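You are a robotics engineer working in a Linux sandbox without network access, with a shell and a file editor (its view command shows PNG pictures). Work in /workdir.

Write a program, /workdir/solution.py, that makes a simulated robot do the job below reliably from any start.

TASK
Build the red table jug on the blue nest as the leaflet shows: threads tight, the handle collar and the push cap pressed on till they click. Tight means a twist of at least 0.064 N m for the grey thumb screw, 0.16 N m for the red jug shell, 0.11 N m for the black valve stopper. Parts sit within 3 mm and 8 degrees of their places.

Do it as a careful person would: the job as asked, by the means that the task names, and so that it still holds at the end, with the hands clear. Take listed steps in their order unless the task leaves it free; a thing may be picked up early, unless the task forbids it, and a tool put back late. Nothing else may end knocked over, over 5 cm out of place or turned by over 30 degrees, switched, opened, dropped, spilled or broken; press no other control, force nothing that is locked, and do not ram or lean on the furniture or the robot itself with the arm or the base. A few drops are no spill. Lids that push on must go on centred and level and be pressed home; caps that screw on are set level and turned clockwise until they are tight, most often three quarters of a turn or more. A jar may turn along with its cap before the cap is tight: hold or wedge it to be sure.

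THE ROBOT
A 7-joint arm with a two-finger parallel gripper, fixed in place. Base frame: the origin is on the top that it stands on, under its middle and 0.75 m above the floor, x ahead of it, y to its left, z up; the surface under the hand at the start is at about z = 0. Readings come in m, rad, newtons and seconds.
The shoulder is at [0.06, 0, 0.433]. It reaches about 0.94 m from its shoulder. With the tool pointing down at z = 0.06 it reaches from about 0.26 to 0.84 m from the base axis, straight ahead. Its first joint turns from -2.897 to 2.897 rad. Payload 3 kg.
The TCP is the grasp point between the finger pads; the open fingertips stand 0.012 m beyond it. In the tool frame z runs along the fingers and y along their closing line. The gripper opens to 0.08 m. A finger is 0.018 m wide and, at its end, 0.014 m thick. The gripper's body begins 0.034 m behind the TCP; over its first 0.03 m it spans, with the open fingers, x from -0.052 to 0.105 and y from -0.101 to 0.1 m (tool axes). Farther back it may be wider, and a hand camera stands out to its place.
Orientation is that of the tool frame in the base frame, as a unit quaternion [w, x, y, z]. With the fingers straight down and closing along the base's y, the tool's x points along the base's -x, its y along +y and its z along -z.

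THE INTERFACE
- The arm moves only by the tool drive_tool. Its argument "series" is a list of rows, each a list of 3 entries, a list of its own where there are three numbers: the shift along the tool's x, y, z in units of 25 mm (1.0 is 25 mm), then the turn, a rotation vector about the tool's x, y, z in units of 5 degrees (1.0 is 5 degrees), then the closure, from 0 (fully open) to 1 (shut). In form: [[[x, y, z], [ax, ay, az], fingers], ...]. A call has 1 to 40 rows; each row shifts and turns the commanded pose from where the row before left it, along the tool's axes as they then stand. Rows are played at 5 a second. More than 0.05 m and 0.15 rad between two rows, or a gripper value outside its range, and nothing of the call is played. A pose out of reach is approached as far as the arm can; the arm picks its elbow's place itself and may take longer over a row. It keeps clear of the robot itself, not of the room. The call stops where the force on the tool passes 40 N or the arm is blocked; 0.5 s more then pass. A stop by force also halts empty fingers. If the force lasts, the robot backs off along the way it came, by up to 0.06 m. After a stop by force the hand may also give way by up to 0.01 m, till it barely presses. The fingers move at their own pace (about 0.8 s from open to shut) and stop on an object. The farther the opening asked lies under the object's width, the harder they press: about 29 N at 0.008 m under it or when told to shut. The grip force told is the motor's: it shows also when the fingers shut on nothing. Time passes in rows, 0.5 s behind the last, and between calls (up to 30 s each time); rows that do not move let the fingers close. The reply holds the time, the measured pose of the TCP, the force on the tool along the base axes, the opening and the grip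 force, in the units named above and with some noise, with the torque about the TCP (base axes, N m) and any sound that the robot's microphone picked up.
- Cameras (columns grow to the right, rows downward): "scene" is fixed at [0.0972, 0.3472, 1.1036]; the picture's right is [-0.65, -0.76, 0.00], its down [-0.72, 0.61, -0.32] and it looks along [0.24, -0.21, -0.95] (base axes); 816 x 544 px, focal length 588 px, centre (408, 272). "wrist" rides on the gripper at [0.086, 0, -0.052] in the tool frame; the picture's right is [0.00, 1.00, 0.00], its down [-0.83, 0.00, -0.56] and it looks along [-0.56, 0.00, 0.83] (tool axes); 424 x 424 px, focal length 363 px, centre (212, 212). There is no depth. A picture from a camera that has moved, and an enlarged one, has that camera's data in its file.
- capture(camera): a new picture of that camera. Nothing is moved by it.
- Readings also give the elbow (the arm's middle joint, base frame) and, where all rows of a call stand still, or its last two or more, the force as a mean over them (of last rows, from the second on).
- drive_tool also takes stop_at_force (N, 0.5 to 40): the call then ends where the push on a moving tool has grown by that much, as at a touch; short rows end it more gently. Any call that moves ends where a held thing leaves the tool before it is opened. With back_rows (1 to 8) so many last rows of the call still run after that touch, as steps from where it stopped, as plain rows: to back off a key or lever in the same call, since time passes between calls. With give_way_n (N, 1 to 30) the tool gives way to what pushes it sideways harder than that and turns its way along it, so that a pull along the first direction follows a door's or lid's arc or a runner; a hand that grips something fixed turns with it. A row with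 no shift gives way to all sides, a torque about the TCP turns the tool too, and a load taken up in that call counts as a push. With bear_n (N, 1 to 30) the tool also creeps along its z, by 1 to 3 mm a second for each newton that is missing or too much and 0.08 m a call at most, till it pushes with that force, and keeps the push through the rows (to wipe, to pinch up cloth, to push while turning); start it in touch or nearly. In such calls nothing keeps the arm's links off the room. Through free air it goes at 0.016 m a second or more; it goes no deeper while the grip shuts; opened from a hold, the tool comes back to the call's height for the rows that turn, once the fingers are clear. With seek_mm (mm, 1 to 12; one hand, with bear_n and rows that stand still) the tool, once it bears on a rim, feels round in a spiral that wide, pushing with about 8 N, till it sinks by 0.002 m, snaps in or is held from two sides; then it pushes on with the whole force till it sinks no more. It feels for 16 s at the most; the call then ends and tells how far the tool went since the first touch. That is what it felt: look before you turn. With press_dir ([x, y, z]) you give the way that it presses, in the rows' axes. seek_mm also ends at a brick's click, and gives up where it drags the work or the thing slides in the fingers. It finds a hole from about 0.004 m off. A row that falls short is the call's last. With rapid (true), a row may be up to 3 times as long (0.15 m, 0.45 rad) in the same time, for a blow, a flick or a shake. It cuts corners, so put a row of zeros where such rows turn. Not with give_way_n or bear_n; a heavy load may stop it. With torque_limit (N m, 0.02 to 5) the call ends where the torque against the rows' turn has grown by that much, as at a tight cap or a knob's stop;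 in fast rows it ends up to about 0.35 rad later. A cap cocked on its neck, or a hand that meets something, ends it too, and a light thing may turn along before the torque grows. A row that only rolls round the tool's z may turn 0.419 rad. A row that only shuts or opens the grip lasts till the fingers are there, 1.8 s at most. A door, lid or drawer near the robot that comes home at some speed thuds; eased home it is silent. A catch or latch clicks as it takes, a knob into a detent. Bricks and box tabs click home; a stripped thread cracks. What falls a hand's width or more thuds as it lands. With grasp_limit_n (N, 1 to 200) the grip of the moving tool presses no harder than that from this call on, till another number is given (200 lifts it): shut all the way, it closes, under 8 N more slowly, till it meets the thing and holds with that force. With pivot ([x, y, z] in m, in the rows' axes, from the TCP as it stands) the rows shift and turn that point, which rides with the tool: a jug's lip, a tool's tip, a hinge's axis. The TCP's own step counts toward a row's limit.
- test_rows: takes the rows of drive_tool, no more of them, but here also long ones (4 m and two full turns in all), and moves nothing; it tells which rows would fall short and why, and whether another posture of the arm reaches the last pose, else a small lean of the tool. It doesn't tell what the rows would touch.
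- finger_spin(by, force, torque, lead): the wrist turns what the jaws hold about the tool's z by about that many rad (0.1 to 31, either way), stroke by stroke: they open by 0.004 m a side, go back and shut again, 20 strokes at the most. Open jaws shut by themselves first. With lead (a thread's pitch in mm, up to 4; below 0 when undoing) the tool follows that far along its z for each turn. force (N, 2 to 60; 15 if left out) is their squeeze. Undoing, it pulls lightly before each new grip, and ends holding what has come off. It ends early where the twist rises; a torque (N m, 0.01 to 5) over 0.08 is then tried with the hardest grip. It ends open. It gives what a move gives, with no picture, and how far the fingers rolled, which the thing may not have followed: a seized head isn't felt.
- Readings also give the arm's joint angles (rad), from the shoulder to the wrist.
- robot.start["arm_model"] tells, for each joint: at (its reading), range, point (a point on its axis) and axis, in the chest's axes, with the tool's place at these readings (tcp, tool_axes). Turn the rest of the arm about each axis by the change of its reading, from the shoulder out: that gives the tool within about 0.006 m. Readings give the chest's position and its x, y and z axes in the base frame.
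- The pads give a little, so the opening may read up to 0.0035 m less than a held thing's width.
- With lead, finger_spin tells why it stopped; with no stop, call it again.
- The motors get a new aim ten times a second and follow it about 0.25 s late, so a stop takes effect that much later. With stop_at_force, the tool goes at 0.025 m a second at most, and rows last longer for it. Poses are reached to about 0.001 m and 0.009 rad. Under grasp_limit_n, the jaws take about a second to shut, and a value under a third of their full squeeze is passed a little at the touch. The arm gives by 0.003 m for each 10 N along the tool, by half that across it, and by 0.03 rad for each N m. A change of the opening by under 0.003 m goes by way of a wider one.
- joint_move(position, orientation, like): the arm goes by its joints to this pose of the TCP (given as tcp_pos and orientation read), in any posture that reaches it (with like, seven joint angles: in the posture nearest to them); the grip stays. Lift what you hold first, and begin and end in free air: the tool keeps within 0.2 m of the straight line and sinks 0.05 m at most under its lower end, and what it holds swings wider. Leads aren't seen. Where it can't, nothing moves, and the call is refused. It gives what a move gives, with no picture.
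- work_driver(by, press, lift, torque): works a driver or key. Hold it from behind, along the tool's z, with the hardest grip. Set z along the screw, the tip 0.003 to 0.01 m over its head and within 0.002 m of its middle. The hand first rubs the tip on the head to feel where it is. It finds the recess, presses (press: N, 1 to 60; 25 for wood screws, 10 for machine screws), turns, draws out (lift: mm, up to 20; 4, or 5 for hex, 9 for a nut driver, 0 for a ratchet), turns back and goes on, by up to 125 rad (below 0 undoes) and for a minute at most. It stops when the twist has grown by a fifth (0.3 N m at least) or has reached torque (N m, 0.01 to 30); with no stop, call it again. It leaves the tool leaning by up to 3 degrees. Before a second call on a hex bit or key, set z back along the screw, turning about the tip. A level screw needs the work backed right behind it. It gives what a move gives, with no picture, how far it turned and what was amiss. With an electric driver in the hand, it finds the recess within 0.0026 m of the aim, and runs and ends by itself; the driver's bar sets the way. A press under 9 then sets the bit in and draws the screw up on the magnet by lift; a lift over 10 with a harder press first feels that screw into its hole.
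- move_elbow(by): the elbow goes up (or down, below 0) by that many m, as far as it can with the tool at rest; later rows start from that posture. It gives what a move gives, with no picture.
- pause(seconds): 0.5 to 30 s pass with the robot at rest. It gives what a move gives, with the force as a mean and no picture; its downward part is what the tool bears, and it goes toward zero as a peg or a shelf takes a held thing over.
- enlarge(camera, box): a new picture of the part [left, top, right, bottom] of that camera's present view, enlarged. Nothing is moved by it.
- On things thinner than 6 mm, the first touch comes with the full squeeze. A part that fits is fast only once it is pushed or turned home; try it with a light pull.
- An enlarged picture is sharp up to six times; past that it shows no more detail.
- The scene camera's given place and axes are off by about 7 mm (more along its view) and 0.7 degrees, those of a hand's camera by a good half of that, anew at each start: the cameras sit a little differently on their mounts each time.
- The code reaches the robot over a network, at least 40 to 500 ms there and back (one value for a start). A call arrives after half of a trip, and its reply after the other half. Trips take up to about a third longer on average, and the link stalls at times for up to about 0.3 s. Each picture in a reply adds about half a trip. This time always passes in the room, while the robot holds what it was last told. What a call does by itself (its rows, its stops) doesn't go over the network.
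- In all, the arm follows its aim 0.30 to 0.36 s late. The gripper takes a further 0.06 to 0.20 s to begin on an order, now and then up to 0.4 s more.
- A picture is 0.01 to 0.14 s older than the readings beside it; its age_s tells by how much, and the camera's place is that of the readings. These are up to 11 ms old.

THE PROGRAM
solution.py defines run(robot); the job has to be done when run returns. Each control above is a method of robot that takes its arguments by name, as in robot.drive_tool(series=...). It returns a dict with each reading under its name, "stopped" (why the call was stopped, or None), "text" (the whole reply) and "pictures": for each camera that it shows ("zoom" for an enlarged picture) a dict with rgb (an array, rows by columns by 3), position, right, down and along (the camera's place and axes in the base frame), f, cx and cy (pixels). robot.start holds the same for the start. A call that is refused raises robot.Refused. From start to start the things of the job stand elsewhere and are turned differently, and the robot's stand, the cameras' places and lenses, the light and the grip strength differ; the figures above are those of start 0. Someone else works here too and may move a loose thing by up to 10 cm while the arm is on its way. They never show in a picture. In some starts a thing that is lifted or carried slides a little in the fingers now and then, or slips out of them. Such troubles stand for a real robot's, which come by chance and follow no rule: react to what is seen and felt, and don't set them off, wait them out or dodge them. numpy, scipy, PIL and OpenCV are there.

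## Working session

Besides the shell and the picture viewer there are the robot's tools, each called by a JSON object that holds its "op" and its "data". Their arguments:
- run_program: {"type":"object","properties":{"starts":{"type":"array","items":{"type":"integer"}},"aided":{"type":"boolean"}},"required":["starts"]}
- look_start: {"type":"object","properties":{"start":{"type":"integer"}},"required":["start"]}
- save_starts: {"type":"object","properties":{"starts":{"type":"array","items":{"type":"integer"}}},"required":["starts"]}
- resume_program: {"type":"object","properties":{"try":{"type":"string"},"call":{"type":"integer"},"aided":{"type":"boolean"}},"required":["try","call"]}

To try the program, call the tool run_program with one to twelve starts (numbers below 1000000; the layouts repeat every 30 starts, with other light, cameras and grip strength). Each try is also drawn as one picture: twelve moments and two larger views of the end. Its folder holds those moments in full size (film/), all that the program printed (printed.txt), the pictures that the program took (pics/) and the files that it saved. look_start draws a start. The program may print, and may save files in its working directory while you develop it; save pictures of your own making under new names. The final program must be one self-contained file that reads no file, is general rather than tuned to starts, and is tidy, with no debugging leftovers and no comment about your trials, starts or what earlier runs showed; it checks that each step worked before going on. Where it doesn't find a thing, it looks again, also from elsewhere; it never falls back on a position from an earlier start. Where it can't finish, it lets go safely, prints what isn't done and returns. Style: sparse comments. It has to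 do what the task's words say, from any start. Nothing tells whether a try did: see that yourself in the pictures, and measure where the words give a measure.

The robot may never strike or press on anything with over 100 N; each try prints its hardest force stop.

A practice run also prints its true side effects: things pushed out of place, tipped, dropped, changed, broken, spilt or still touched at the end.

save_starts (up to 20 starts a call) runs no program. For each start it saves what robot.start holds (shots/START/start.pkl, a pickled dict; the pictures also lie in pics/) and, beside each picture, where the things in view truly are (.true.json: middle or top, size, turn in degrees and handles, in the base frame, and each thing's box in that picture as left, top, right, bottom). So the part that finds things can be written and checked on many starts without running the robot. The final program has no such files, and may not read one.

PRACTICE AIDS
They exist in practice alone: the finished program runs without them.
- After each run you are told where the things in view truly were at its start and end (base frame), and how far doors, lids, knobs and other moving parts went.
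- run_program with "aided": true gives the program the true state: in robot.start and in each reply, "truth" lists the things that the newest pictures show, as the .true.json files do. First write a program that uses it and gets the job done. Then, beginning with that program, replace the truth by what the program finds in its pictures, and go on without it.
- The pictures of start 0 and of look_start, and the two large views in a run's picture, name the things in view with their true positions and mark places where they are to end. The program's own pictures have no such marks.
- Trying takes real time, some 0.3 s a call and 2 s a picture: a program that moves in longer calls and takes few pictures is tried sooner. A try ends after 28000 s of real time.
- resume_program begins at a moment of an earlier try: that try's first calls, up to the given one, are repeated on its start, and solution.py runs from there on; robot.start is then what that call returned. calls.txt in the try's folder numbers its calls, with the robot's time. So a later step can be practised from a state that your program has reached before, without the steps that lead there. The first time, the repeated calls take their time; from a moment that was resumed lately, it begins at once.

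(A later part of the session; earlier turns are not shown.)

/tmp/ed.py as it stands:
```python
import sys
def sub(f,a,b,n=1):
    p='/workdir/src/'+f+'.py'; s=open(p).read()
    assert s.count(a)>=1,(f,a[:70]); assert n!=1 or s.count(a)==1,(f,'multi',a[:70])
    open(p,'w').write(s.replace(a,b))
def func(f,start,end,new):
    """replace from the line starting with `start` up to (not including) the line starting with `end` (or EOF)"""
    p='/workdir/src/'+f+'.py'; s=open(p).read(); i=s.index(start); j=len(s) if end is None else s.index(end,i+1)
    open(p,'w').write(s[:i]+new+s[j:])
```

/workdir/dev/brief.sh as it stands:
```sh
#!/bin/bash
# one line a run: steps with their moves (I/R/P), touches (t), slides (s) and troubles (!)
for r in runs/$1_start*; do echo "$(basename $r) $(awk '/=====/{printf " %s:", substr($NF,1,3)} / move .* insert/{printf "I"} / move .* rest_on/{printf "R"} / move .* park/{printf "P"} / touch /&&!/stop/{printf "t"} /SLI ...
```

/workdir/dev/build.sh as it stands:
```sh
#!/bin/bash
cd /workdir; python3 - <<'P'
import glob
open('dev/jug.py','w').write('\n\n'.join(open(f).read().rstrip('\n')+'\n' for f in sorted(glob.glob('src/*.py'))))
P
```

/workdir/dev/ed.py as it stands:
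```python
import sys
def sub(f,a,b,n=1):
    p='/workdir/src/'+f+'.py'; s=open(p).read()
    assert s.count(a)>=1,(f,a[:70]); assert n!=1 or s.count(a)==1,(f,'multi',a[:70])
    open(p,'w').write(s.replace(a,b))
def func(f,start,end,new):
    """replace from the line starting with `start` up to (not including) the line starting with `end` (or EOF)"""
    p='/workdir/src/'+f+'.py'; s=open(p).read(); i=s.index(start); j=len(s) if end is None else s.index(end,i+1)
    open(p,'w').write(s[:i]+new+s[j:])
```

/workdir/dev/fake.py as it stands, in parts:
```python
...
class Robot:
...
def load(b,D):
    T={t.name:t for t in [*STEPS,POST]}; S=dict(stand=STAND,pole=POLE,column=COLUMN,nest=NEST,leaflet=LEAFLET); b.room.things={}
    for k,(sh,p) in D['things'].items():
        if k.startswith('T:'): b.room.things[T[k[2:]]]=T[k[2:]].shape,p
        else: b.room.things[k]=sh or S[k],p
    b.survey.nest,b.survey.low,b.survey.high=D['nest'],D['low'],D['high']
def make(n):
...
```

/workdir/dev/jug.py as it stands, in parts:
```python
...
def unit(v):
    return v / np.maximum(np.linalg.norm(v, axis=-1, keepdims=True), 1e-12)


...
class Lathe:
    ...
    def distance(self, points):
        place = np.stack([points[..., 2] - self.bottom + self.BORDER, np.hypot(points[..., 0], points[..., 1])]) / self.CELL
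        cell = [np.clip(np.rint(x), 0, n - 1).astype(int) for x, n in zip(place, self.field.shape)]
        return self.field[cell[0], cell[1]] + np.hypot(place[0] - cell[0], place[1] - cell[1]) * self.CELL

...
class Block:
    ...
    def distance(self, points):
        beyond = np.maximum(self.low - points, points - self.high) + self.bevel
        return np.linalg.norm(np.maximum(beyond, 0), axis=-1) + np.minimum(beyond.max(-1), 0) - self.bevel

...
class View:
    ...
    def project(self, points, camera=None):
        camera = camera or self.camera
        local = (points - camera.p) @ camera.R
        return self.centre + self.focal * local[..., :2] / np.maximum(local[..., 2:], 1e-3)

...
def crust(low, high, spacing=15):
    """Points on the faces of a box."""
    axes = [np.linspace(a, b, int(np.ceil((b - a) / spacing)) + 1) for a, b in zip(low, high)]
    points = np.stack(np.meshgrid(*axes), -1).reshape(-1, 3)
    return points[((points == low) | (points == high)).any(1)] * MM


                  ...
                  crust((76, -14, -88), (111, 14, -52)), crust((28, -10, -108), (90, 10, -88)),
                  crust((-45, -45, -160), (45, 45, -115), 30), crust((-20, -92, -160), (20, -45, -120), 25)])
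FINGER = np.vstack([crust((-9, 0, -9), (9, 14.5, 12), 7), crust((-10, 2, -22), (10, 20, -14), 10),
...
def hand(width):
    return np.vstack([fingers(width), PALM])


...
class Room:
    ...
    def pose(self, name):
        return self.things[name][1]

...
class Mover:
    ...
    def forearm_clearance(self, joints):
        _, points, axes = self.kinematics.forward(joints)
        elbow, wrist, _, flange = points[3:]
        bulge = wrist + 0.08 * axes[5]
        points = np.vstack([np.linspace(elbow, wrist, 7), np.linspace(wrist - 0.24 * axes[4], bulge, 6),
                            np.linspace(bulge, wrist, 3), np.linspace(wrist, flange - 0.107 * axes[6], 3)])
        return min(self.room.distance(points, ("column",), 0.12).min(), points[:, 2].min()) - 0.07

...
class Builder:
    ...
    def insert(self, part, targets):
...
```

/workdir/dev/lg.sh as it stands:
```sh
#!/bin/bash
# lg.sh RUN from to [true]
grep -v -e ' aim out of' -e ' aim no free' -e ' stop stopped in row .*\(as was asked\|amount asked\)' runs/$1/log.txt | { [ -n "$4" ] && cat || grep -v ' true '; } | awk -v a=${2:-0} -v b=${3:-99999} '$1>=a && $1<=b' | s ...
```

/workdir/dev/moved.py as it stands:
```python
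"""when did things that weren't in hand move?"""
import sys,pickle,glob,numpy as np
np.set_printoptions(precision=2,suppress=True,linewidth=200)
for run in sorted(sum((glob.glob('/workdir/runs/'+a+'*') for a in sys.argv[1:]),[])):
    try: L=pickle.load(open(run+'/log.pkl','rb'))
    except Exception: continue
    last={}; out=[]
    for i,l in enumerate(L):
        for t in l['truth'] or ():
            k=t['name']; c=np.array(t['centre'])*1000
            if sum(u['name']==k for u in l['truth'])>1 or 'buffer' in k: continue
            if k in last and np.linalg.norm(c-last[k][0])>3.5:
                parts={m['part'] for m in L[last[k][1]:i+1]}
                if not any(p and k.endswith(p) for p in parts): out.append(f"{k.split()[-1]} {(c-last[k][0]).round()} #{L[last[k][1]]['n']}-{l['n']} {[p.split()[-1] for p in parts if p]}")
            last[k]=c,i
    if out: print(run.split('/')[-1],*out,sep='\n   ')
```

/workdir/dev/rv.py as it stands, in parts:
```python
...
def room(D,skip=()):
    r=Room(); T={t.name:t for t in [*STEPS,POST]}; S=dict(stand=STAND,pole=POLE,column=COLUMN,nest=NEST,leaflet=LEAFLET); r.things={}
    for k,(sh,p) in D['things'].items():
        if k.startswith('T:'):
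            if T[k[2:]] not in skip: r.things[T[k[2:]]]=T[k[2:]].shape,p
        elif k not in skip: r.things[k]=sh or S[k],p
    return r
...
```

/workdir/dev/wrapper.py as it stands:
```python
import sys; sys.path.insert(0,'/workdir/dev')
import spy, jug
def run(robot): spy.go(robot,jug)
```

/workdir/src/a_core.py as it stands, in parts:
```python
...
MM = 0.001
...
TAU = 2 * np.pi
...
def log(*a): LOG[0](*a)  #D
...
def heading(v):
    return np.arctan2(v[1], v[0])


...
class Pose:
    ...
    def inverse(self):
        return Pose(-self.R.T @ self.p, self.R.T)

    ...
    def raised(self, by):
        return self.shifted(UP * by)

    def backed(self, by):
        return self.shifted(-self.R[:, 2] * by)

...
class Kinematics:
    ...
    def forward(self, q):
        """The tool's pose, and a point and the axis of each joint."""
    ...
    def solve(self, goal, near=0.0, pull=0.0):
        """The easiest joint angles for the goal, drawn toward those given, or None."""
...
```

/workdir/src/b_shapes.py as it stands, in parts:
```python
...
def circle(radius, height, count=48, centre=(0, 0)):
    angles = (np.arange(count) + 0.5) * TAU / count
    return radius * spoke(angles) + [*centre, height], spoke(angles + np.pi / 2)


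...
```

```bash
cd /workdir && cat > dev/near.py <<'E'
import sys,json; sys.path.insert(0,'/workdir/dev')
from fake import *
run,n0,n1=sys.argv[1],int(sys.argv[2]),int(sys.argv[3]); n=int(run.split('start')[1])
b=make(n%30); K=b.arm.kinematics
D=pickle.load(open(glob.glob(f'/workdir/runs/{run}/dump_room*')[0],'rb')); load(b,D)
b.room.things={'leaflet':b.room.things['leaflet']}; P=b.room.pose('leaflet'); print(run,(P@[0,.096,0]/MM).round(),np.degrees(heading(P.R[:,0])).round())
for l in pickle.load(open(f'/workdir/runs/{run}/log.pkl','rb')):
    if n0<=l['n']<=n1:
        w,x,y,z=l['quat']; T=Pose(l['tcp'],Rotation.from_quat([x,y,z,w]).as_matrix()); o=[]
        for S in (T,T.backed(.04).raised(-.008)):
            q=K.solve(S,b.arm.joints,.02); o.append((round(b.room.distance(S@hand(.06),far=.3).min()/MM),q is not None and round(b.mover.forearm_clearance(q)/MM)))
        print(l['n'],round(l['time']),(P.inverse()@T.p/MM).round(),P.R.T@T.R[:,2],o,[t['centre'] for t in l['truth'] if 'jug leaflet' in t['name']])
E
python3 dev/near.py 039_start215 715 745; python3 dev/near.py 039_start225 560 615; python3 dev/near.py 039_start231 545 566; sed -n '/^class Kin/,/^class Arm/p' src/a_core.py
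```

```text
039_start215 [ 587. -177.    0.] -135.0
716 1078 [311. -11.  65.] [-0.02 -0.04 -1.  ] [(10, 50), (18, 50)] [[0.586, -0.176, 0.133]]
721 1087 [  18. -230.  210.] [ 0.19 -0.98 -0.  ] [(134, 50), (96, 16)] [[0.586, -0.176, 0.133]]
741 1124 [  -1. -233.  231.] [ 0.36 -0.12 -0.93] [(231, 50), (241, 50)] [[0.599, -0.184, 0.133]]
743 1127 [  12. -236.  205.] [ 0.34 -0.12 -0.93] [(222, 50), (232, 50)] [[0.599, -0.184, 0.133]]
039_start225 [ 656. -100.    0.] -134.0
564 1042 [303.  78.  16.] [-0.08  0.03 -1.  ] [(40, 36), (44, 39)] [[0.655, -0.1, 0.133]]
566 1045 [303.  77.  37.] [-0.08  0.03 -1.  ] [(41, 36), (44, 38)] [[0.655, -0.1, 0.133]]
570 1053 [490.  62.  37.] [-0.06  0.08 -1.  ] [(211, 50), (213, 50)] []
582 1073 [483.  78. 233.] [ 0.14  0.14 -0.98] [(166, 50), (160, 50)] []
585 1079 [464.  47. 237.] [ 0.33 -0.07 -0.94] [(154, 50), (145, 50)] []
588 1083 [450. -34. 221.] [-0.  0. -1.] [(135, 50), (145, 50)] []
591 1088 [444.  48. 236.] [-0.34 -0.04 -0.94] [(143, 50), (157, 50)] []
595 1106 [433.  52.  87.] [ 0.06 -0.02 -1.  ] [(110, 50), (108, 50)] []
597 1109 [435.  49.  59.] [ 0.05 -0.02 -1.  ] [(113, 50), (111, 50)] []
604 1120 [436.  50.  38.] [ 0.04 -0.02 -1.  ] [(115, 50), (113, 50)] []
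606 1123 [436.  49.  58.] [ 0.04 -0.02 -1.  ] [(115, 50), (113, 50)] []
611 1137 [  12. -230.  208.] [ 0.64 -0.77 -0.  ] [(131, 50), (100, 50)] [[0.651, -0.094, 0.133]]
039_start231 [ 653. -107.    0.] -135.0
545 889 [-54. -47.  38.] [ 0.2  -0.04 -0.98] [(28, 50), (42, 50)] [[0.651, -0.104, 0.133]]
547 891 [-53. -48.  61.] [ 0.2  -0.04 -0.98] [(40, 50), (54, 50)] [[0.651, -0.104, 0.133]]
552 904 [  13. -229.  207.] [ 0.01 -1.   -0.  ] [(136, 48), (97, 9)] [[0.651, -0.104, 0.133]]
562 927 [   5. -232.  300.] [-0.09  0.05 -0.99] [(279, 50), (297, 50)] [[0.662, -0.114, 0.133]]
565 932 [  21. -230.  301.] [ 0.07  0.08 -0.99] [(291, 50), (300, 50)] [[0.662, -0.114, 0.133]]
class Kinematics:
    def __init__(self, start):
        model, chest = start["arm_model"], np.array(start["chest position"])
        self.low, self.high = np.array(model["range"]).T
        self.points, self.axes = np.array(model["point"]) + chest, unit(np.array(model["axis"]))
        self.tool = Pose(np.array(model["tcp"]) + chest, np.array(model["tool_axes"]).T)
        self.tool, self.points, self.axes = self.forward(-np.array(model["at"]))
        self.shoulder = self.points[0]
        self.twists = (0.002 * np.sinh(np.linspace(-7.3, 7.3, 141)) + [[0], [np.pi]]).ravel()

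    def forward(self, q):
        """The tool's pose, and a point and the axis of each joint."""
        R, p = np.eye(3), np.zeros(3)
        points, axes = np.empty((7, 3)), np.empty((7, 3))
        for i, (point, axis) in enumerate(zip(self.points, self.axes)):
            points[i], axes[i] = R @ point + p, R @ axis
            R = R @ turn(axis * q[i])
            p = points[i] - R @ point
        return Pose(p, R) @ self.tool, points, axes

    def roomy(self, goal, slack=0.1):
        """Whether the elbow keeps this far from its stop, whichever way the wrist is swung."""
        upper, fore = self.points[3] - self.shoulder, self.points[5] - self.points[3]
        shoulder, wrist = goal.inverse() @ self.shoulder, self.points[5] - self.tool.p
        nearest = np.hypot(np.hypot(*shoulder[:2]) - wrist[0], shoulder[2] - wrist[2])
        return nearest > np.linalg.norm(upper + turn([0, self.high[3] - slack, 0]) @ fore)

    def postures(self, goal):
        """Joint angles that reach the goal, for angles of the last joint round those that keep the arm in one plane."""
        upper, fore = self.points[3] - self.shoulder, self.points[5] - self.points[3]
        twists = (self.twists - heading(goal.inverse() @ self.shoulder) - self.low[6]) % TAU + self.low[6]
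        hand = goal.R @ rolls(-twists, 2)
        reach = goal.p + hand @ (self.points[5] - self.tool.p) - self.shoulder
        cosine = ((reach ** 2).sum(1) - upper @ upper - fore @ fore) / (2 * np.linalg.norm(upper) * np.linalg.norm(fore))
        bend = np.arccos(np.clip(cosine, -1, 1)) + np.arctan2(*upper[::2]) - np.arctan2(*fore[::2])
        elbow = rolls(bend, 1)
        span, line, hinge = unit(upper + elbow @ fore), unit(reach), hand[:, :, 1]
        across, lean = np.cross([0, 1, 0], span), (line * hinge).sum(1)
        first = hinge - lean[:, None] * line
        swivel = -(elbow[:, :, 2] * span).sum(1) * lean / ((elbow[:, :, 2] * across).sum(1) * np.linalg.norm(first, axis=1) + 1e-9)
        found = []
        for side in (-1, 1):
            out = unit(swivel[:, None] * first + side * np.sqrt(np.maximum(1 - swivel ** 2, 0))[:, None] * np.cross(line, first))
            arm = np.stack([out, np.cross(line, out), line], -1) @ np.stack([across, np.cross(span, across), span], 1)
            wrist = (arm @ elbow).transpose(0, 2, 1) @ hand
            for sign in (-1, 1):
                found.append(np.stack([np.arctan2(sign * arm[:, 1, 2], sign * arm[:, 0, 2]), sign * np.arccos(np.clip(arm[:, 2, 2], -1, 1)),
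                                       np.arctan2(sign * arm[:, 2, 1], -sign * arm[:, 2, 0]), bend,
                                       np.arctan2(-wrist[:, 0, 1], wrist[:, 1, 1]),
                                       np.arctan2(-wrist[:, 2, 0], wrist[:, 2, 2]), twists], 1))
        q = np.array(found)[:, (cosine < 0.985) & (np.abs(swivel) < 1)].reshape(-1, 7)
        # With the upper arm upright, the first joint can do the third one's turning.
        even = np.abs(q[:, 1] * np.sin(q[:, 2])) < 0.006
        q[even, :3] = np.c_[q[:, 0] + q[:, 2], q[:, 1] * np.cos(q[:, 2]), np.zeros(len(q))][even]
        return q

    def strain(self, q):
        """How awkward a posture is. A flipped wrist, or an elbow that swings out behind, won't do."""
        slack = np.minimum(q - self.low, self.high - q)
        return (q[..., 2] ** 2 + 0.1 * q[..., 4] ** 2 + (np.maximum(0.3 - slack, 0) ** 2).sum(-1) * 6
                + np.where((slack.min(-1) < 0.07) | (np.abs(q[..., 4]) > 2) | (q[..., 1] < -0.82), np.inf, 0))

    def solve(self, goal, near=0.0, pull=0.0):
        """The easiest joint angles for the goal, drawn toward those given, or None."""
        options = self.postures(goal) if self.roomy(goal) else np.zeros((0, 7))
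        strains = self.strain(options)
        if (strains < 1.3).any():
            return options[np.argmin(np.where(strains < 1.3, strains + pull * ((options - near) ** 2).sum(1), np.inf))]
        return None


class Arm:
```

```bash
cd /workdir && cat > /tmp/t.py <<'E'
import sys,json; sys.path.insert(0,'/workdir/dev')
from fake import *
b=make(3); K=b.arm.kinematics
T,P,A=K.forward(b.arm.joints); print((T.inverse()@P/MM).round(),A[6]@T.R)
import cv2
ims=[]
for n in (3,9,13):
    r=Robot(n); v=View(r.start['pictures']['scene']); im=r.start['pictures']['scene']['rgb'][...,::-1].copy(); im=cv2.resize(im,None,fx=4,fy=4,interpolation=cv2.INTER_CUBIC)
    for z in (-.21,-.25,-.295):
        for p in v.project(r.pose@np.array([[.046*np.cos(a),.046*np.sin(a),z] for a in np.arange(16)*TAU/16]))*4+1.5: cv2.circle(im,tuple(map(int,p)),2,(0,0,255),-1)
    c=(v.project(r.pose@[0,0,-.2])*4).astype(int); im=cv2.copyMakeBorder(im,400,400,400,400,0); ims.append(im[c[1]+100:c[1]+700,c[0]+150:c[0]+650])
cv2.imwrite('/workdir/view/m.png',np.hstack(ims))
E
python3 /tmp/t.py; grep -n "^def circle" -A6 src/b_shapes.py; grep -n "^def spoke" -A3 src/a_core.py
```

```text
[[ 466.  -39. -103.]
 [ 466.  -39. -103.]
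 [ 495.  -39. -418.]
 [ 413.  -33. -425.]
 [  88.   -7. -207.]
 [  88.   -7. -207.]
 [   0.    0. -100.]] [-0. -0.  1.]
3:def circle(radius, height, count=48, centre=(0, 0)):
4-    angles = (np.arange(count) + 0.5) * TAU / count
5-    return radius * spoke(angles) + [*centre, height], spoke(angles + np.pi / 2)
6-
7-
8-def segment(a, b, spacing=2 * MM):
9-    count = int(np.clip(np.linalg.norm(b - a) / spacing, 1, 24))
64:def spoke(angle):
65-    return np.stack([np.cos(angle), np.sin(angle), np.zeros_like(angle)], -1)
66-
67-Traceback (most recent call last):
  File "/tmp/t.py", line 12, in <module>
    cv2.imwrite('/workdir/view/m.png',np.hstack(ims))
                                      ~~~~~~~~~^^^^^
    return _nx.concatenate(arrs, 1, dtype=dtype, casting=casting)
           ~~~~~~~~~~~~~~~^^^^^^^^^^^^^^^^^^^^^^^^^^^^^^^^^^^^^^^
ValueError: all the input array dimensions except for the concatenation axis must match exactly, but along dimension 0, the array at index 0 has size 0 and the array at index 1 has size 600
```

View /workdir/view/m.png

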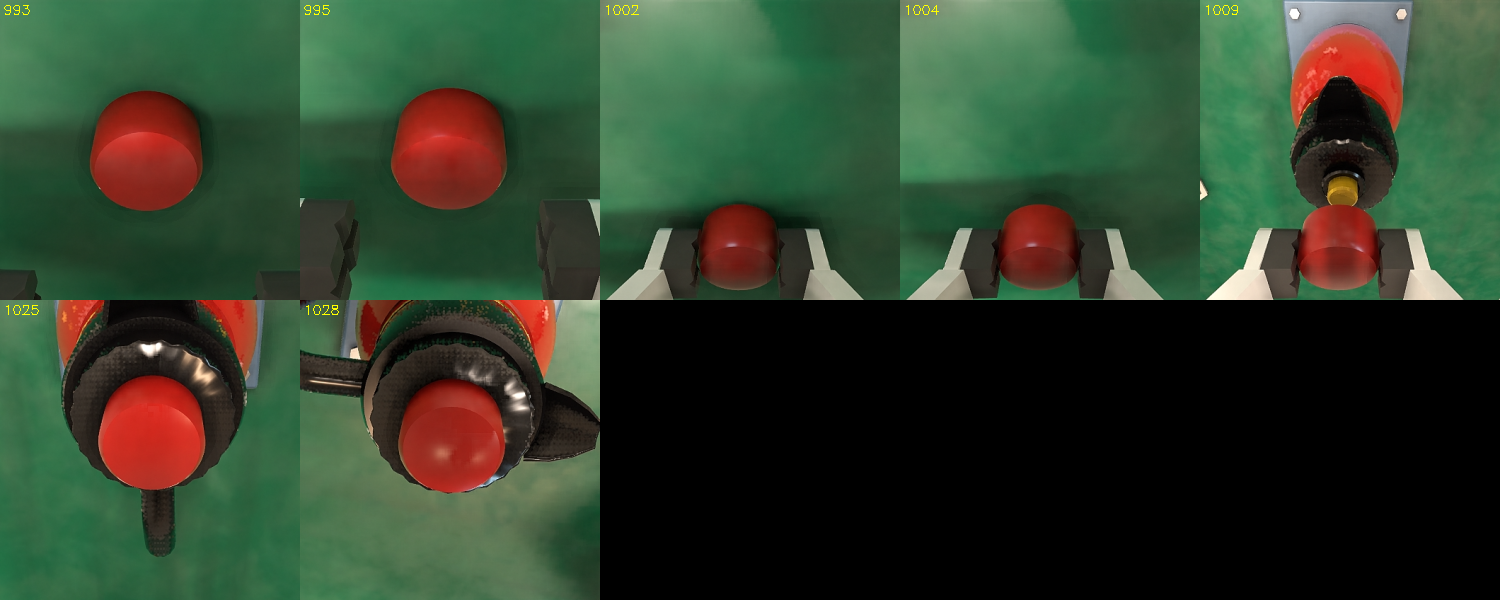

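```bash
cd /workdir && cat > /tmp/t.py <<'E'
import sys,json; sys.path.insert(0,'/workdir/dev')
from fake import *
import cv2
ims=[]
for n in range(40):
    r=Robot(n); v=View(r.start['pictures']['scene']); c=v.project(r.pose@[0,0,-.25]); d=unit(r.pose@[0,0,-.25]-v.camera.p)
    if not (50<c[0]<760 and 40<c[1]<500): continue
    im=r.start['pictures']['scene']['rgb'][...,::-1].copy(); im=cv2.resize(im,None,fx=2,fy=2,interpolation=cv2.INTER_CUBIC)
    for z in (-.207,-.295):
        for p in v.project(r.pose@np.array([[.046*np.cos(a),.046*np.sin(a),z] for a in np.arange(16)*TAU/16]))*2+.5: cv2.circle(im,tuple(map(int,p)),2,(0,0,255),-1)
    c=(c*2).astype(int); im=cv2.copyMakeBorder(im,400,400,400,400,0); ims.append((abs(d[2]),im[c[1]+200:c[1]+600,c[0]+200:c[0]+600]))
ims.sort(key=lambda a:a[0]); print([round(a[0],2) for a in ims])
cv2.imwrite('/workdir/view/m.png',np.hstack([a[1] for a in ims[:3]]))
E
python3 /tmp/t.py
```

```text
[np.float64(0.13), np.float64(0.16), np.float64(0.21), np.float64(0.23), np.float64(0.24), np.float64(0.6), np.float64(0.76), np.float64(0.79), np.float64(0.84), np.float64(0.85), np.float64(0.9), np.float64(0.93), np.float64(0.93), np.float64(0.94), np.float64(0.94), np.float64(0.97)]
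```

View /workdir/view/m.png

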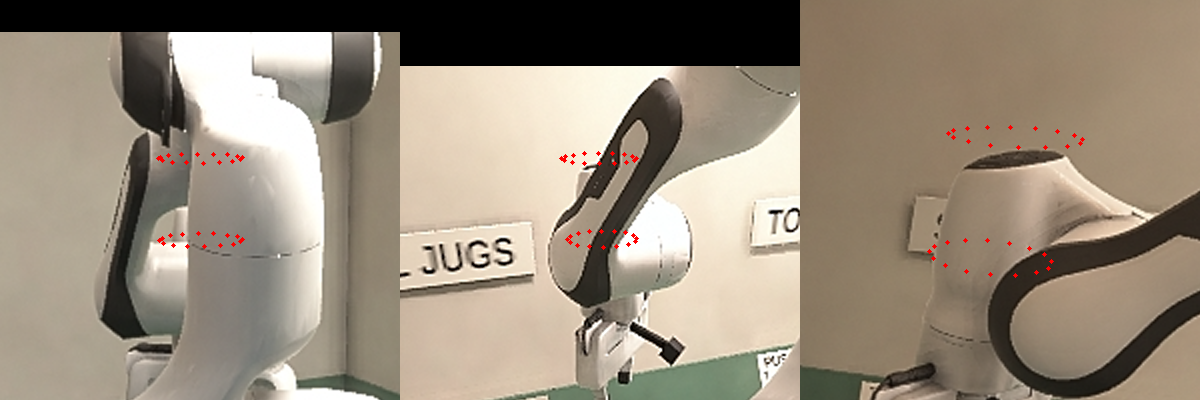

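```bash
cd /workdir && python3 - <<'E'
import sys; sys.path.insert(0,'dev')
from ed import *
sub('e_plan','''crust((-20, -92, -160), (20, -45, -120), 25)])''','''crust((-20, -92, -160), (20, -45, -120), 25),
                  *[circle(46 * MM, z * MM, 10)[0] for z in (-225, -260, -295)]])''')
E
bash dev/build.sh; python3 dev/near.py 039_start215 720 722;  python3 dev/near.py 039_start231 552 552; cd dev; (OMP_NUM_THREADS=1 timeout 570 python3 fake.py $(seq 0 14) > /tmp/a.txt 2>&1 & OMP_NUM_THREADS=1 timeout 570 python3 fake.py $(seq 15 29) > /tmp/b.txt 2>&1; wait; cat /tmp/a.txt /tmp/b.txt | sed -e 's/ [a-z]*:inse[0-9./]*//g' -e "s/\['unreach.*/U/" | cut -c1-170)
```

```text
039_start215 [ 587. -177.    0.] -135.0
721 1087 [  18. -230.  210.] [ 0.19 -0.98 -0.  ] [(25, 50), (-13, 16)] [[0.586, -0.176, 0.133]]
039_start231 [ 653. -107.    0.] -135.0
552 904 [  13. -229.  207.] [ 0.01 -1.   -0.  ] [(19, 48), (-20, 9)] [[0.651, -0.104, 0.133]]
0 D r0.45 28s ok [7,14,3,4]1s 
1 D r0.45 27s ok [7,14,3,4]1s collar:rest0.0/1.6 
2 D r0.47 22s ok [7,14,3,4]1s 
3 D r0.40 22s ok [7,13,3,3]1s collar:park0.5/0.6 collar:rest0.0/1.6 
4 D r0.42 27s ok [7,13,3,4]0s collar:rest0.2/1.4 
5 D r0.34 21s ok [7,13,3,4]1s arc1.9/0.2 ring:park0.6/0.6 arc1.8/0.4 collar:rest0.1/1.6 arc1.8/0.4 U
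6 D r0.35 20s ok [7,13,3,4]1s arc2.2/0.2 collar:rest0.2/1.6 arc3.1/0.3 
7 D r0.41 20s ok [7,13,3,4]0s collar:park0.1/0.3 collar:rest0.0/1.6 
8 D r0.40 19s ok [7,13,3,4]2s collar:rest0.2/1.6 wr9/17 U
9 D r0.51 24s ok [7,14,3,4]1s arc1.8/0.0 collar:park1.0/0.7 collar:rest0.0/1.6 U
10 D r0.41 34s ok [7,13,3,4]1s collar:rest0.2/1.6 wr1/14 wr11/2 
11 D r0.40 12s ok [7,13,3,4]1s 
12 D r0.38 17s ok [7,12,3,4]1s collar:rest0.4/0.4 
13 D r0.51 37s ok [7,14,3,4]1s collar:park0.1/0.1 collar:rest0.0/1.6 wr9/18 U
14 D r0.47 23s ok [7,14,3,4]1s U
15 D r0.42 31s ok [7,13,3,4]1s collar:park0.1/0.1 collar:rest0.0/1.6 
16 D r0.47 18s ok [7,14,3,4]1s collar:rest0.0/1.6 U
17 D r0.51 39s ok [7,14,3,4]1s arc1.3/0.0 collar:park1.2/0.4 collar:rest0.0/1.6 U
18 D r0.45 43s ok [7,14,3,4]1s stopper:park0.6/0.6 collar:rest0.1/1.6 
19 D r0.45 16s ok [7,14,3,4]1s arc2.0/0.0 collar:rest0.4/1.2 
20 D r0.49 14s ok [7,14,3,4]1s collar:rest0.1/1.6 
21 D r0.42 19s ok [7,13,3,4]0s collar:rest0.0/1.6 
22 D r0.54 14s ok [7,14,3,4]1s arc2.0/0.0 collar:rest0.3/0.8 
23 D r0.45 19s ok [7,14,3,4]1s collar:park0.1/0.1 collar:rest0.0/1.6 
24 D r0.45 22s ok [7,14,3,4]1s collar:rest0.2/1.6 
25 D r0.45 31s ok [7,14,3,4]1s collar:rest0.0/1.6 
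26 D r0.45 34s ok [7,14,3,4]1s collar:park0.5/1.0 shell:park0.0/0.0 collar:rest0.0/1.6 
27 D r0.51 17s ok [7,14,3,4]1s collar:rest0.2/1.6 U
28 D r0.35 20s ok [7,13,3,4]1s ring:park0.8/0.8 arc1.5/0.2 arc1.5/0.2 
29 D r0.50 21s ok [7,14,3,4]1s wr2/14 
```

```bash
cd /workdir && W=120 bash dev/lg.sh 039_start230 840 1060 | grep -v " bear \|sight" | cut -d' ' -f1,3- | head -60; W=120 bash dev/lg.sh 039_start230 840 1070 t | grep true | cut -d' ' -f1,3-
```

```text
854 grip trim ring [0. 1.08 -0.59] 0.56 57.50 at [385.28 238.64 0. ]
856 held trim ring [0.02 -0.04 0.02] 0.01 0.72 0.71 57.50 at [385.25 240.24 20.62]
861 held trim ring [-0.11 -0.2 -4.33] 1.38 0.56 0.20 56.70 at [475.1 117.78 185.33]
861 SLID trim ring [-0.11 -0.2 -4.33] 1.38
870 touch [0. 0. 0.] 19.07 [0.75 0.35 19.07] [0.68 0.28 2.69]
873 lead [36.03 0.65 -0. ] [1.45 0.4 2.77]
874 held trim ring [0.05 -0.04 0.16] 0.61 0.58 0.56 56.70 at [475.65 117.87 170.27]
884 touch [0.72 0.24 0. ] 16.28 [1.43 0.97 16.28] [0.93 1.37 3.04]
887 lead [29.01 -16.3 0. ] [0.67 0.82 0.43]
893 touch [-0.87 -0.23 0. ] 17.27 [0.15 -0.4 17.27] [1.19 1.56 2.97]
896 lead [9.73 24.07 -0. ] [1.29 1.55 2.58]
905 touch [-0.15 0.14 0. ] 18.27 [0.73 0.3 18.27] [0.93 0.95 3.33]
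909 lead [26.02 10.09 -0. ] [1.39 0.97 3.22]
921 touch [0.71 0.53 0. ] 16.77 [0.34 1.62 16.77] [2. -0.65 2.98]
922 held trim ring [0.18 0.15 0.06] 1.54 0.66 0.48 56.70 at [474.88 119.9 167.77]
930 touch [-0.64 0.64 0. ] 18.07 [0.7 -0.02 18.07] [0.68 1.54 3.53]
940 touch [0.23 0.87 0. ] 18.07 [0.62 0.28 18.07] [0.79 0.53 3.52]
948 touch [0.87 0.23 0. ] 15.37 [0.72 0.63 15.37] [1.27 0.89 3.02]
956 touch [0.64 -0.64 0. ] 17.47 [1.52 -0.03 17.47] [-0.79 0.8 2.96]
959 lead [194.22 136.94 -0. ] [0.54 0.86 -0.12]
960 held trim ring [0.24 0.2 0.26] 3.43 0.60 0.34 56.80 at [476.89 117.39 167.97]
960 SLID trim ring [0.24 0.2 0.26] 3.43
968 touch [-0.23 -0.87 0. ] 20.29 [-0.29 -0.89 20.29] [1.62 1.16 3.14]
972 lead [21.62 14.73 -0. ] [1.67 1.48 3.97]
981 touch [-0.55 -0.76 0. ] 19.19 [-0. -0.77 19.19] [0.7 1.32 3.5 ]
985 lead [9.08 12.95 -0. ] [0.95 1.33 3.4 ]
994 touch [-0.11 -1.24 0. ] 20.09 [-0.2 -1.78 20.09] [-0.12 0.21 3.76]
997 lead [6.91 24.24 -0. ] [0.01 -0.03 5.04]
1005 touch [-0.38 -0.84 0. ] 15.79 [0.6 0.76 15.79] [1.08 0.72 2.72]
1007 held trim ring [0.4 0.35 -0.22] 2.53 0.65 0.36 56.80 at [475.22 117.9 166.89]
1007 SLID trim ring [0.4 0.35 -0.22] 2.53
1015 touch [-1.74 -0.47 0. ] 17.26 [-0.3 -0.29 17.26] [1.58 1.76 2.83]
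1024 touch [1.74 -0.47 0. ] 19.46 [1.88 -0.98 19.46] [-0.15 1.85 3.25]
1033 touch [-1.27 1.27 0. ] 19.36 [-0.04 2.02 19.36] [1.02 -0.38 3.16]
1042 touch [0.47 -1.74 0. ] 20.66 [-0.02 -1.22 20.66] [-0.11 -0.01 3.29]
1045 lead [15.45 33.42 -0. ] [0.22 0.05 2.75]
1046 held trim ring [0.04 0.03 0.08] 0.27 0.62 0.61 56.80 at [475.71 116.28 171.66]
1055 touch [0.21 -0.59 0. ] 18.96 [1.16 -0.03 18.96] [1.05 0.97 2.95]
1059 lead [19.66 20.46 -0. ] [1.1 1.43 3.07]
844 true [386. 237. 5.] -122.00 0 [0. 9.] tcp [389.2 236.6 62.3]
846 true [386. 237. 5.] -122.00 0 [0. 9.] tcp [384.4 237. 36.8]
854 true [386. 237. 5.] -121.00 0 [0. 9.] tcp [385.7 237.2 13.8]
856 true [385. 237. 26.] -121.00 0 [21. 31.] tcp [385.4 237.8 35. ]
861 true [474. 115. 187.] -150.00 1 [181. 192.] tcp [474.5 115.7 199.7]
874 true [475. 115. 176.] -150.00 1 [171. 181.] tcp [475.5 116.3 189. ]
922 true [474. 117. 173.] -150.00 2 [168. 179.] tcp [474.9 118.2 186.5]
960 true [476. 115. 174.] -150.00 4 [167. 180.] tcp [476.9 115.8 186.7]
1007 true [474. 116. 172.] -150.00 2 [167. 178.] tcp [475.8 116.9 185.4]
1046 true [475. 114. 178.] -150.00 1 [173. 183.] tcp [476.4 115.6 190.4]
```

```bash
cd /workdir && bash dev/build.sh && cp dev/wrapper.py solution.py
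```

```text
(no output)
```

{"op": "run_program", "data": {"starts": [221,222,224,227,233,234,235,236,237,238,239], "aided": true}}

```text
start 221: the program ran to its end; ended at 1084 s after 754 calls; force stops 0; side effects: none; picture: runs/040_start221/film.png
truly, at the start (base frame, m): black jug foot middle [0.482, -0.124, 0.013], turned 100.0 degrees; brown rubber cushion middle [0.333, -0.324, 0.01], turned -14.0 degrees; wide glass liner middle [0.456, -0.295, 0.056], turned -131.0 degrees; white neck gasket middle [0.34, -0.04, 0.006], turned -73.0 degrees; gold trim ring middle [0.231, -0.085, 0.005], turned -70.0 degrees; steel tea strainer middle [0.424, 0.055, 0.023], turned -43.0 degrees; yellow valve pin middle [0.059, -0.413, 0.015], turned -112.0 degrees; grey thumb screw middle [0.624, -0.028, 0.013], turned 42.0 degrees; red jug shell middle [0.646, -0.191, 0.072], turned -138.0 degrees; black handle collar middle [0.082, -0.33, 0.063], turned 0.0 degrees; black valve stopper middle [0.158, -0.202, 0.014], turned 167.0 degrees; red push cap middle [0.201, -0.35, 0.009], turned 14.0 degrees; jug leaflet middle [0.407, -0.495, 0.133], turned -179.0 degrees
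truly, at the end (base frame, m): black jug foot middle [0.37, -0.155, 0.025], turned 88.0 degrees; gold trim ring middle [0.37, -0.155, 0.154], turned -70.0 degrees; red jug shell middle [0.37, -0.155, 0.1], turned 80.0 degrees; black handle collar middle [0.388, -0.155, 0.139], turned 179.0 degrees; black valve stopper middle [0.37, -0.155, 0.196], turned -120.0 degrees; red push cap middle [0.37, -0.155, 0.215], turned -47.0 degrees; jug leaflet middle [0.407, -0.495, 0.133], turned -179.0 degrees
The jug is built.
sim 1084 real 696 cpu 59 mem 250 ['174:SLID jug foot [-0.23 -0.08 -1.39] 0.08']

start 222: the program ran to its end; ended at 1244 s after 899 calls; force stops 1, the hardest at 40 N; side effects: none; picture: runs/040_start222/film.png
truly, at the start (base frame, m): black jug foot middle [0.381, 0.354, 0.013], turned 163.0 degrees; brown rubber cushion middle [0.497, 0.551, 0.01], turned 5.0 degrees; wide glass liner middle [0.445, 0.043, 0.056], turned 47.0 degrees; white neck gasket middle [0.499, 0.148, 0.006], turned 154.0 degrees; gold trim ring middle [0.219, 0.297, 0.005], turned 4.0 degrees; steel tea strainer middle [0.209, 0.087, 0.023], turned -113.0 degrees; yellow valve pin middle [0.561, 0.128, 0.015], turned 26.0 degrees; grey thumb screw middle [0.476, 0.271, 0.013], turned -114.0 degrees; red jug shell middle [0.643, 0.294, 0.072], turned 17.0 degrees; black handle collar middle [0.256, -0.14, 0.063], turned 45.0 degrees; black valve stopper middle [0.237, -0.011, 0.014], turned -131.0 degrees; red push cap middle [0.362, -0.075, 0.009], turned 79.0 degrees; jug leaflet middle [0.56, -0.065, 0.133], turned -135.0 degrees
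truly, at the end (base frame, m): gold trim ring middle [0.336, 0.187, 0.154], turned -27.0 degrees; red jug shell middle [0.336, 0.187, 0.1], turned -158.0 degrees; black handle collar middle [0.348, 0.2, 0.139], turned -134.0 degrees; black valve stopper middle [0.336, 0.187, 0.196], turned -123.0 degrees; red push cap middle [0.336, 0.187, 0.215], turned -161.0 degrees; jug leaflet middle [0.56, -0.065, 0.133], turned -135.0 degrees
The jug is built.
sim 1244 real 813 cpu 64 mem 249 ['418:Trouble stopped on the way: stopped in row 1: th']

start 224: the program ran to its end; ended at 1120 s after 780 calls; force stops 0; side effects: none; picture: runs/040_start224/film.png
truly, at the start (base frame, m): black jug foot middle [0.36, 0.345, 0.013], turned 67.0 degrees; brown rubber cushion middle [0.693, 0.535, 0.01], turned 8.0 degrees; wide glass liner middle [0.602, 0.215, 0.056], turned -161.0 degrees; white neck gasket middle [0.327, 0.223, 0.006], turned 58.0 degrees; gold trim ring middle [0.292, 0.05, 0.005], turned -47.0 degrees; steel tea strainer middle [0.451, 0.292, 0.023], turned -36.0 degrees; yellow valve pin middle [0.491, 0.003, 0.015], turned -70.0 degrees; grey thumb screw middle [0.806, 0.243, 0.013], turned -162.0 degrees; red jug shell middle [0.692, 0.315, 0.072], turned -137.0 degrees; black handle collar middle [0.362, -0.176, 0.063], turned 45.0 degrees; black valve stopper middle [0.332, -0.028, 0.014], turned 37.0 degrees; red push cap middle [0.525, 0.036, 0.009], turned -44.0 degrees; jug leaflet middle [0.684, -0.058, 0.133], turned -134.0 degrees
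truly, at the end (base frame, m): gold trim ring middle [0.442, 0.152, 0.154], turned -50.0 degrees; red jug shell middle [0.442, 0.152, 0.1], turned 53.0 degrees; black handle collar middle [0.455, 0.165, 0.139], turned -134.0 degrees; black valve stopper middle [0.442, 0.152, 0.196], turned 77.0 degrees; red push cap middle [0.442, 0.152, 0.215], turned 17.0 degrees; jug leaflet middle [0.684, -0.058, 0.133], turned -134.0 degrees
The jug is built.
sim 1120 real 733 cpu 67 mem 252 []

start 227: the program ran to its end; ended at 1620 s after 1063 calls; force stops 0; side effects: none; picture: runs/040_start227/film.png
truly, at the start (base frame, m): black jug foot middle [0.644, 0.258, 0.013], turned 132.0 degrees; brown rubber cushion middle [0.589, 0.423, 0.01], turned -40.0 degrees; wide glass liner middle [0.852, 0.348, 0.056], turned -78.0 degrees; white neck gasket middle [0.372, 0.399, 0.006], turned -90.0 degrees; gold trim ring middle [0.491, -0.163, 0.005], turned -34.0 degrees; steel tea strainer middle [0.449, 0.079, 0.023], turned -161.0 degrees; yellow valve pin middle [0.544, -0.202, 0.015], turned -6.0 degrees; grey thumb screw middle [0.719, 0.327, 0.013], turned -28.0 degrees; red jug shell middle [0.578, 0.129, 0.072], turned 76.0 degrees; black handle collar middle [0.397, -0.14, 0.063], turned 45.0 degrees; black valve stopper middle [0.302, 0.064, 0.014], turned 166.0 degrees; red push cap middle [0.335, 0.174, 0.009], turned -113.0 degrees
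truly, at the end (base frame, m): black jug foot middle [0.478, 0.187, 0.025], turned 43.0 degrees; gold trim ring middle [0.477, 0.187, 0.154], turned -33.0 degrees; red jug shell middle [0.478, 0.187, 0.1], turned -65.0 degrees; black handle collar middle [0.49, 0.201, 0.139], turned -131.0 degrees; black valve stopper middle [0.478, 0.187, 0.197], turned 149.0 degrees; red push cap middle [0.478, 0.187, 0.215], turned -147.0 degrees; jug leaflet middle [0.724, -0.021, 0.133], turned -137.0 degrees
The jug is built.
sim 1620 real 979 cpu 97 mem 253 ['981:SLID handle collar [-1.27 -1.49  1.6 ] 2.89', '1181:SLID handle collar [-0.49 -0.44 -0.32] 1.17', '1227:SLID handle collar [-0.23  0.1  -0.14] 3.82', '1467:SLID valve pin [-3.06  0.85 -0.77] 2.66', '1514:SLID valve pin [-0.4   0.11  0.23] 2.03', '1590:SLID push cap [ 0.04 -0.18  0.58] 1.54']

start 233: the program ran to its end; ended at 1318 s after 901 calls; force stops 0; side effects: none; picture: runs/040_start233/film.png
truly, at the start (base frame, m): black jug foot middle [0.556, 0.313, 0.013], turned 138.0 degrees; brown rubber cushion middle [0.698, 0.227, 0.01], turned -51.0 degrees; wide glass liner middle [0.617, 0.176, 0.056], turned -157.0 degrees; white neck gasket middle [0.331, 0.329, 0.006], turned -107.0 degrees; gold trim ring middle [0.327, -0.003, 0.005], turned -139.0 degrees; steel tea strainer middle [0.491, 0.051, 0.023], turned -80.0 degrees; yellow valve pin middle [0.401, 0.024, 0.015], turned 87.0 degrees; grey thumb screw middle [0.624, 0.38, 0.013], turned 80.0 degrees; red jug shell middle [0.76, 0.36, 0.072], turned -96.0 degrees; black handle collar middle [0.332, 0.192, 0.032], turned -157.0 degrees; black valve stopper middle [0.214, -0.005, 0.014], turned -47.0 degrees
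truly, at the end (base frame, m): gold trim ring middle [0.407, 0.187, 0.154], turned -109.0 degrees; red jug shell middle [0.407, 0.187, 0.1], turned 149.0 degrees; black handle collar middle [0.419, 0.2, 0.139], turned -134.0 degrees; black valve stopper middle [0.407, 0.187, 0.196], turned -8.0 degrees; red push cap middle [0.407, 0.187, 0.215], turned -119.0 degrees; jug leaflet middle [0.651, -0.037, 0.133], turned -136.0 degrees
The jug is built.
sim 1318 real 872 cpu 94 mem 259 ['442:SLID cushion [ 0.05  0.09 -5.6 ] 0.58', '528:Gone the neck gasket has moved', '1248:SLID valve pin [ 1.64 -0.17  1.01] 0.66']

start 234: the program ran to its end; ended at 1587 s after 1014 calls; force stops 0; side effects: none; picture: runs/040_start234/film.png
truly, at the start (base frame, m): black jug foot middle [0.372, 0.338, 0.013], turned -78.0 degrees; brown rubber cushion middle [0.688, 0.378, 0.01], turned -69.0 degrees; wide glass liner middle [0.513, 0.431, 0.056], turned 27.0 degrees; white neck gasket middle [0.331, -0.009, 0.006], turned -142.0 degrees; gold trim ring middle [0.581, 0.225, 0.005], turned -36.0 degrees; steel tea strainer middle [0.494, 0.249, 0.023], turned 90.0 degrees; yellow valve pin middle [0.267, -0.094, 0.015], turned -2.0 degrees; grey thumb screw middle [0.588, 0.389, 0.013], turned -172.0 degrees; red jug shell middle [0.78, 0.302, 0.072], turned 64.0 degrees; black handle collar middle [0.437, -0.218, 0.025], turned -125.0 degrees; black valve stopper middle [0.243, 0.059, 0.014], turned 137.0 degrees; red push cap middle [0.485, 0.09, 0.009], turned -125.0 degrees; jug leaflet middle [0.672, -0.03, 0.133], turned -135.0 degrees
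truly, at the end (base frame, m): black jug foot middle [0.407, 0.187, 0.025], turned -136.0 degrees; gold trim ring middle [0.407, 0.187, 0.154], turned -35.0 degrees; red jug shell middle [0.407, 0.187, 0.1], turned -136.0 degrees; black handle collar middle [0.419, 0.201, 0.139], turned -133.0 degrees; black valve stopper middle [0.407, 0.187, 0.196], turned 148.0 degrees; red push cap middle [0.407, 0.187, 0.215], turned -95.0 degrees; jug leaflet middle [0.672, -0.03, 0.133], turned -135.0 degrees
The jug is built.
sim 1586 real 1057 cpu 79 mem 251 ['1221:SLID valve pin [-0.58 -0.55  1.61] 0.93']

start 235: the program ran to its end; ended at 1168 s after 879 calls; force stops 0; side effects: none; picture: runs/040_start235/film.png
truly, at the start (base frame, m): black jug foot middle [0.376, 0.419, 0.013], turned 93.0 degrees; brown rubber cushion middle [0.727, 0.4, 0.01], turned 127.0 degrees; wide glass liner middle [0.617, 0.211, 0.056], turned -49.0 degrees; white neck gasket middle [0.263, 0.15, 0.006], turned 27.0 degrees; gold trim ring middle [0.505, 0.114, 0.005], turned 158.0 degrees; steel tea strainer middle [0.492, 0.359, 0.023], turned 23.0 degrees; yellow valve pin middle [0.574, 0.151, 0.015], turned -163.0 degrees; grey thumb screw middle [0.632, 0.322, 0.013], turned -42.0 degrees; red jug shell middle [0.803, 0.289, 0.072], turned 34.0 degrees; black handle collar middle [0.347, -0.257, 0.025], turned -94.0 degrees; black valve stopper middle [0.262, -0.041, 0.014], turned -177.0 degrees; red push cap middle [0.288, 0.086, 0.009], turned 42.0 degrees; jug leaflet middle [0.663, -0.031, 0.133], turned -133.0 degrees
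truly, at the end (base frame, m): black jug foot middle [0.407, 0.187, 0.025], turned 42.0 degrees; gold trim ring middle [0.406, 0.187, 0.154], turned -171.0 degrees; red jug shell middle [0.407, 0.187, 0.1], turned -109.0 degrees; black handle collar middle [0.419, 0.2, 0.139], turned -135.0 degrees; black valve stopper middle [0.407, 0.187, 0.196], turned -139.0 degrees; red push cap middle [0.407, 0.187, 0.215], turned 42.0 degrees; jug leaflet middle [0.663, -0.031, 0.133], turned -133.0 degrees
The jug is built.
sim 1168 real 809 cpu 79 mem 254 ['782:REFUSED joint_move it found no way there; nothin']

start 236: the program ran to its end; ended at 1473 s after 1000 calls; force stops 0; side effects: none; picture: runs/040_start236/film.png
truly, at the start (base frame, m): black jug foot middle [0.588, -0.155, 0.013], turned -91.0 degrees; brown rubber cushion middle [0.752, -0.45, 0.01], turned -17.0 degrees; wide glass liner middle [0.523, -0.345, 0.056], turned -52.0 degrees; white neck gasket middle [0.259, -0.225, 0.006], turned -8.0 degrees; gold trim ring middle [0.256, -0.309, 0.005], turned 16.0 degrees; steel tea strainer middle [0.401, -0.409, 0.023], turned -146.0 degrees; yellow valve pin middle [0.323, -0.142, 0.015], turned -170.0 degrees; grey thumb screw middle [0.61, -0.28, 0.013], turned 105.0 degrees; red jug shell middle [0.646, -0.386, 0.072], turned -179.0 degrees; black handle collar middle [0.345, -0.37, 0.058], turned 72.0 degrees; black valve stopper middle [0.378, -0.126, 0.014], turned 162.0 degrees; red push cap middle [0.124, -0.309, 0.009], turned -156.0 degrees
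truly, at the end (base frame, m): black jug foot middle [0.37, -0.255, 0.025], turned -93.0 degrees; gold trim ring middle [0.37, -0.255, 0.154], turned -14.0 degrees; red jug shell middle [0.37, -0.255, 0.1], turned 8.0 degrees; black handle collar middle [0.388, -0.255, 0.139], turned 180.0 degrees; black valve stopper middle [0.37, -0.255, 0.196], turned 138.0 degrees; red push cap middle [0.37, -0.255, 0.215], turned -95.0 degrees; jug leaflet middle [0.405, -0.581, 0.133], turned -177.0 degrees
The jug is built.
sim 1473 real 966 cpu 113 mem 257 ['444:Gone the jug shell has moved', '1008:SLID handle collar [-1.85 -1.19 -0.46] 2.64', '1436:SLID push cap [-0.17 -1.2  -0.72] 0.37']

start 237: the program ran to its end; ended at 1222 s after 851 calls; force stops 0; side effects: none; picture: runs/040_start237/film.png
truly, at the start (base frame, m): black jug foot middle [0.464, 0.458, 0.013], turned 134.0 degrees; brown rubber cushion middle [0.588, 0.282, 0.01], turned -89.0 degrees; wide glass liner middle [0.74, 0.54, 0.056], turned -139.0 degrees; white neck gasket middle [0.515, 0.361, 0.006], turned 17.0 degrees; gold trim ring middle [0.358, 0.222, 0.005], turned 47.0 degrees; steel tea strainer middle [0.391, 0.099, 0.023], turned -177.0 degrees; yellow valve pin middle [0.486, -0.204, 0.015], turned -90.0 degrees; grey thumb screw middle [0.754, 0.202, 0.013], turned -169.0 degrees; red jug shell middle [0.634, 0.135, 0.072], turned 138.0 degrees; black handle collar middle [0.479, -0.038, 0.025], turned 23.0 degrees; black valve stopper middle [0.299, 0.047, 0.014], turned 5.0 degrees; red push cap middle [0.294, 0.26, 0.009], turned 129.0 degrees
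truly, at the end (base frame, m): black jug foot middle [0.477, 0.187, 0.025], turned 132.0 degrees; gold trim ring middle [0.477, 0.187, 0.154], turned -13.0 degrees; red jug shell middle [0.477, 0.187, 0.1], turned -5.0 degrees; black handle collar middle [0.49, 0.2, 0.139], turned -135.0 degrees; black valve stopper middle [0.477, 0.187, 0.196], turned 43.0 degrees; red push cap middle [0.477, 0.187, 0.215], turned 99.0 degrees; jug leaflet middle [0.712, -0.055, 0.133], turned -135.0 degrees
The jug is built.
sim 1222 real 834 cpu 82 mem 253 ['812:REFUSED joint_move it found no way there; nothin']

start 238: the program ran to its end; ended at 1390 s after 912 calls; force stops 0; side effects: none; picture: runs/040_start238/film.png
truly, at the start (base frame, m): black jug foot middle [0.381, 0.328, 0.013], turned 114.0 degrees; brown rubber cushion middle [0.551, 0.402, 0.01], turned 97.0 degrees; wide glass liner middle [0.553, 0.219, 0.056], turned 163.0 degrees; white neck gasket middle [0.448, -0.038, 0.006], turned 114.0 degrees; gold trim ring middle [0.185, 0.082, 0.005], turned -2.0 degrees; steel tea strainer middle [0.236, 0.253, 0.023], turned -17.0 degrees; yellow valve pin middle [0.544, 0.062, 0.015], turned 11.0 degrees; grey thumb screw middle [0.727, 0.313, 0.013], turned -27.0 degrees; red jug shell middle [0.75, 0.141, 0.072], turned 133.0 degrees; black handle collar middle [0.301, -0.145, 0.015], turned 9.0 degrees; black valve stopper middle [0.448, 0.116, 0.014], turned -26.0 degrees; red push cap middle [0.357, -0.012, 0.009], turned -140.0 degrees; jug leaflet middle [0.586, -0.105, 0.133], turned -135.0 degrees
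truly, at the end (base frame, m): black jug foot middle [0.336, 0.117, 0.025], turned 134.0 degrees; gold trim ring middle [0.336, 0.117, 0.154], turned -30.0 degrees; red jug shell middle [0.336, 0.117, 0.1], turned -40.0 degrees; black handle collar middle [0.348, 0.13, 0.139], turned -133.0 degrees; black valve stopper middle [0.336, 0.117, 0.196], turned -17.0 degrees; red push cap middle [0.336, 0.117, 0.215], turned -50.0 degrees; jug leaflet middle [0.586, -0.105, 0.133], turned -135.0 degrees
The jug is built.
sim 1390 real 889 cpu 93 mem 247 ['543:Trouble stopped on the way: the held thing left ']

start 239: the program ran to its end; ended at 1229 s after 819 calls; force stops 0; side effects: none; picture: runs/040_start239/film.png
truly, at the start (base frame, m): black jug foot middle [0.477, 0.421, 0.013], turned 56.0 degrees; brown rubber cushion middle [0.38, 0.348, 0.01], turned 104.0 degrees; wide glass liner middle [0.686, 0.568, 0.056], turned 108.0 degrees; white neck gasket middle [0.534, 0.119, 0.006], turned 121.0 degrees; gold trim ring middle [0.339, 0.036, 0.005], turned -13.0 degrees; steel tea strainer middle [0.432, 0.098, 0.023], turned -111.0 degrees; yellow valve pin middle [0.611, 0.241, 0.015], turned -47.0 degrees; grey thumb screw middle [0.58, 0.504, 0.013], turned -132.0 degrees; red jug shell middle [0.851, 0.327, 0.072], turned -123.0 degrees; black handle collar middle [0.362, -0.105, 0.063], turned 45.0 degrees; black valve stopper middle [0.306, 0.209, 0.014], turned 137.0 degrees; red push cap middle [0.538, -0.188, 0.009], turned 111.0 degrees; jug leaflet middle [0.684, 0.029, 0.133], turned -133.0 degrees
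truly, at the end (base frame, m): black jug foot middle [0.442, 0.223, 0.025], turned 43.0 degrees; gold trim ring middle [0.442, 0.222, 0.154], turned 107.0 degrees; red jug shell middle [0.442, 0.223, 0.1], turned -86.0 degrees; black handle collar middle [0.455, 0.236, 0.139], turned -134.0 degrees; black valve stopper middle [0.442, 0.223, 0.196], turned 113.0 degrees; red push cap middle [0.442, 0.223, 0.215], turned -102.0 degrees; jug leaflet middle [0.709, 0.031, 0.133], turned -131.0 degrees
The jug is built.
sim 1229 real 799 cpu 64 mem 252 []
```

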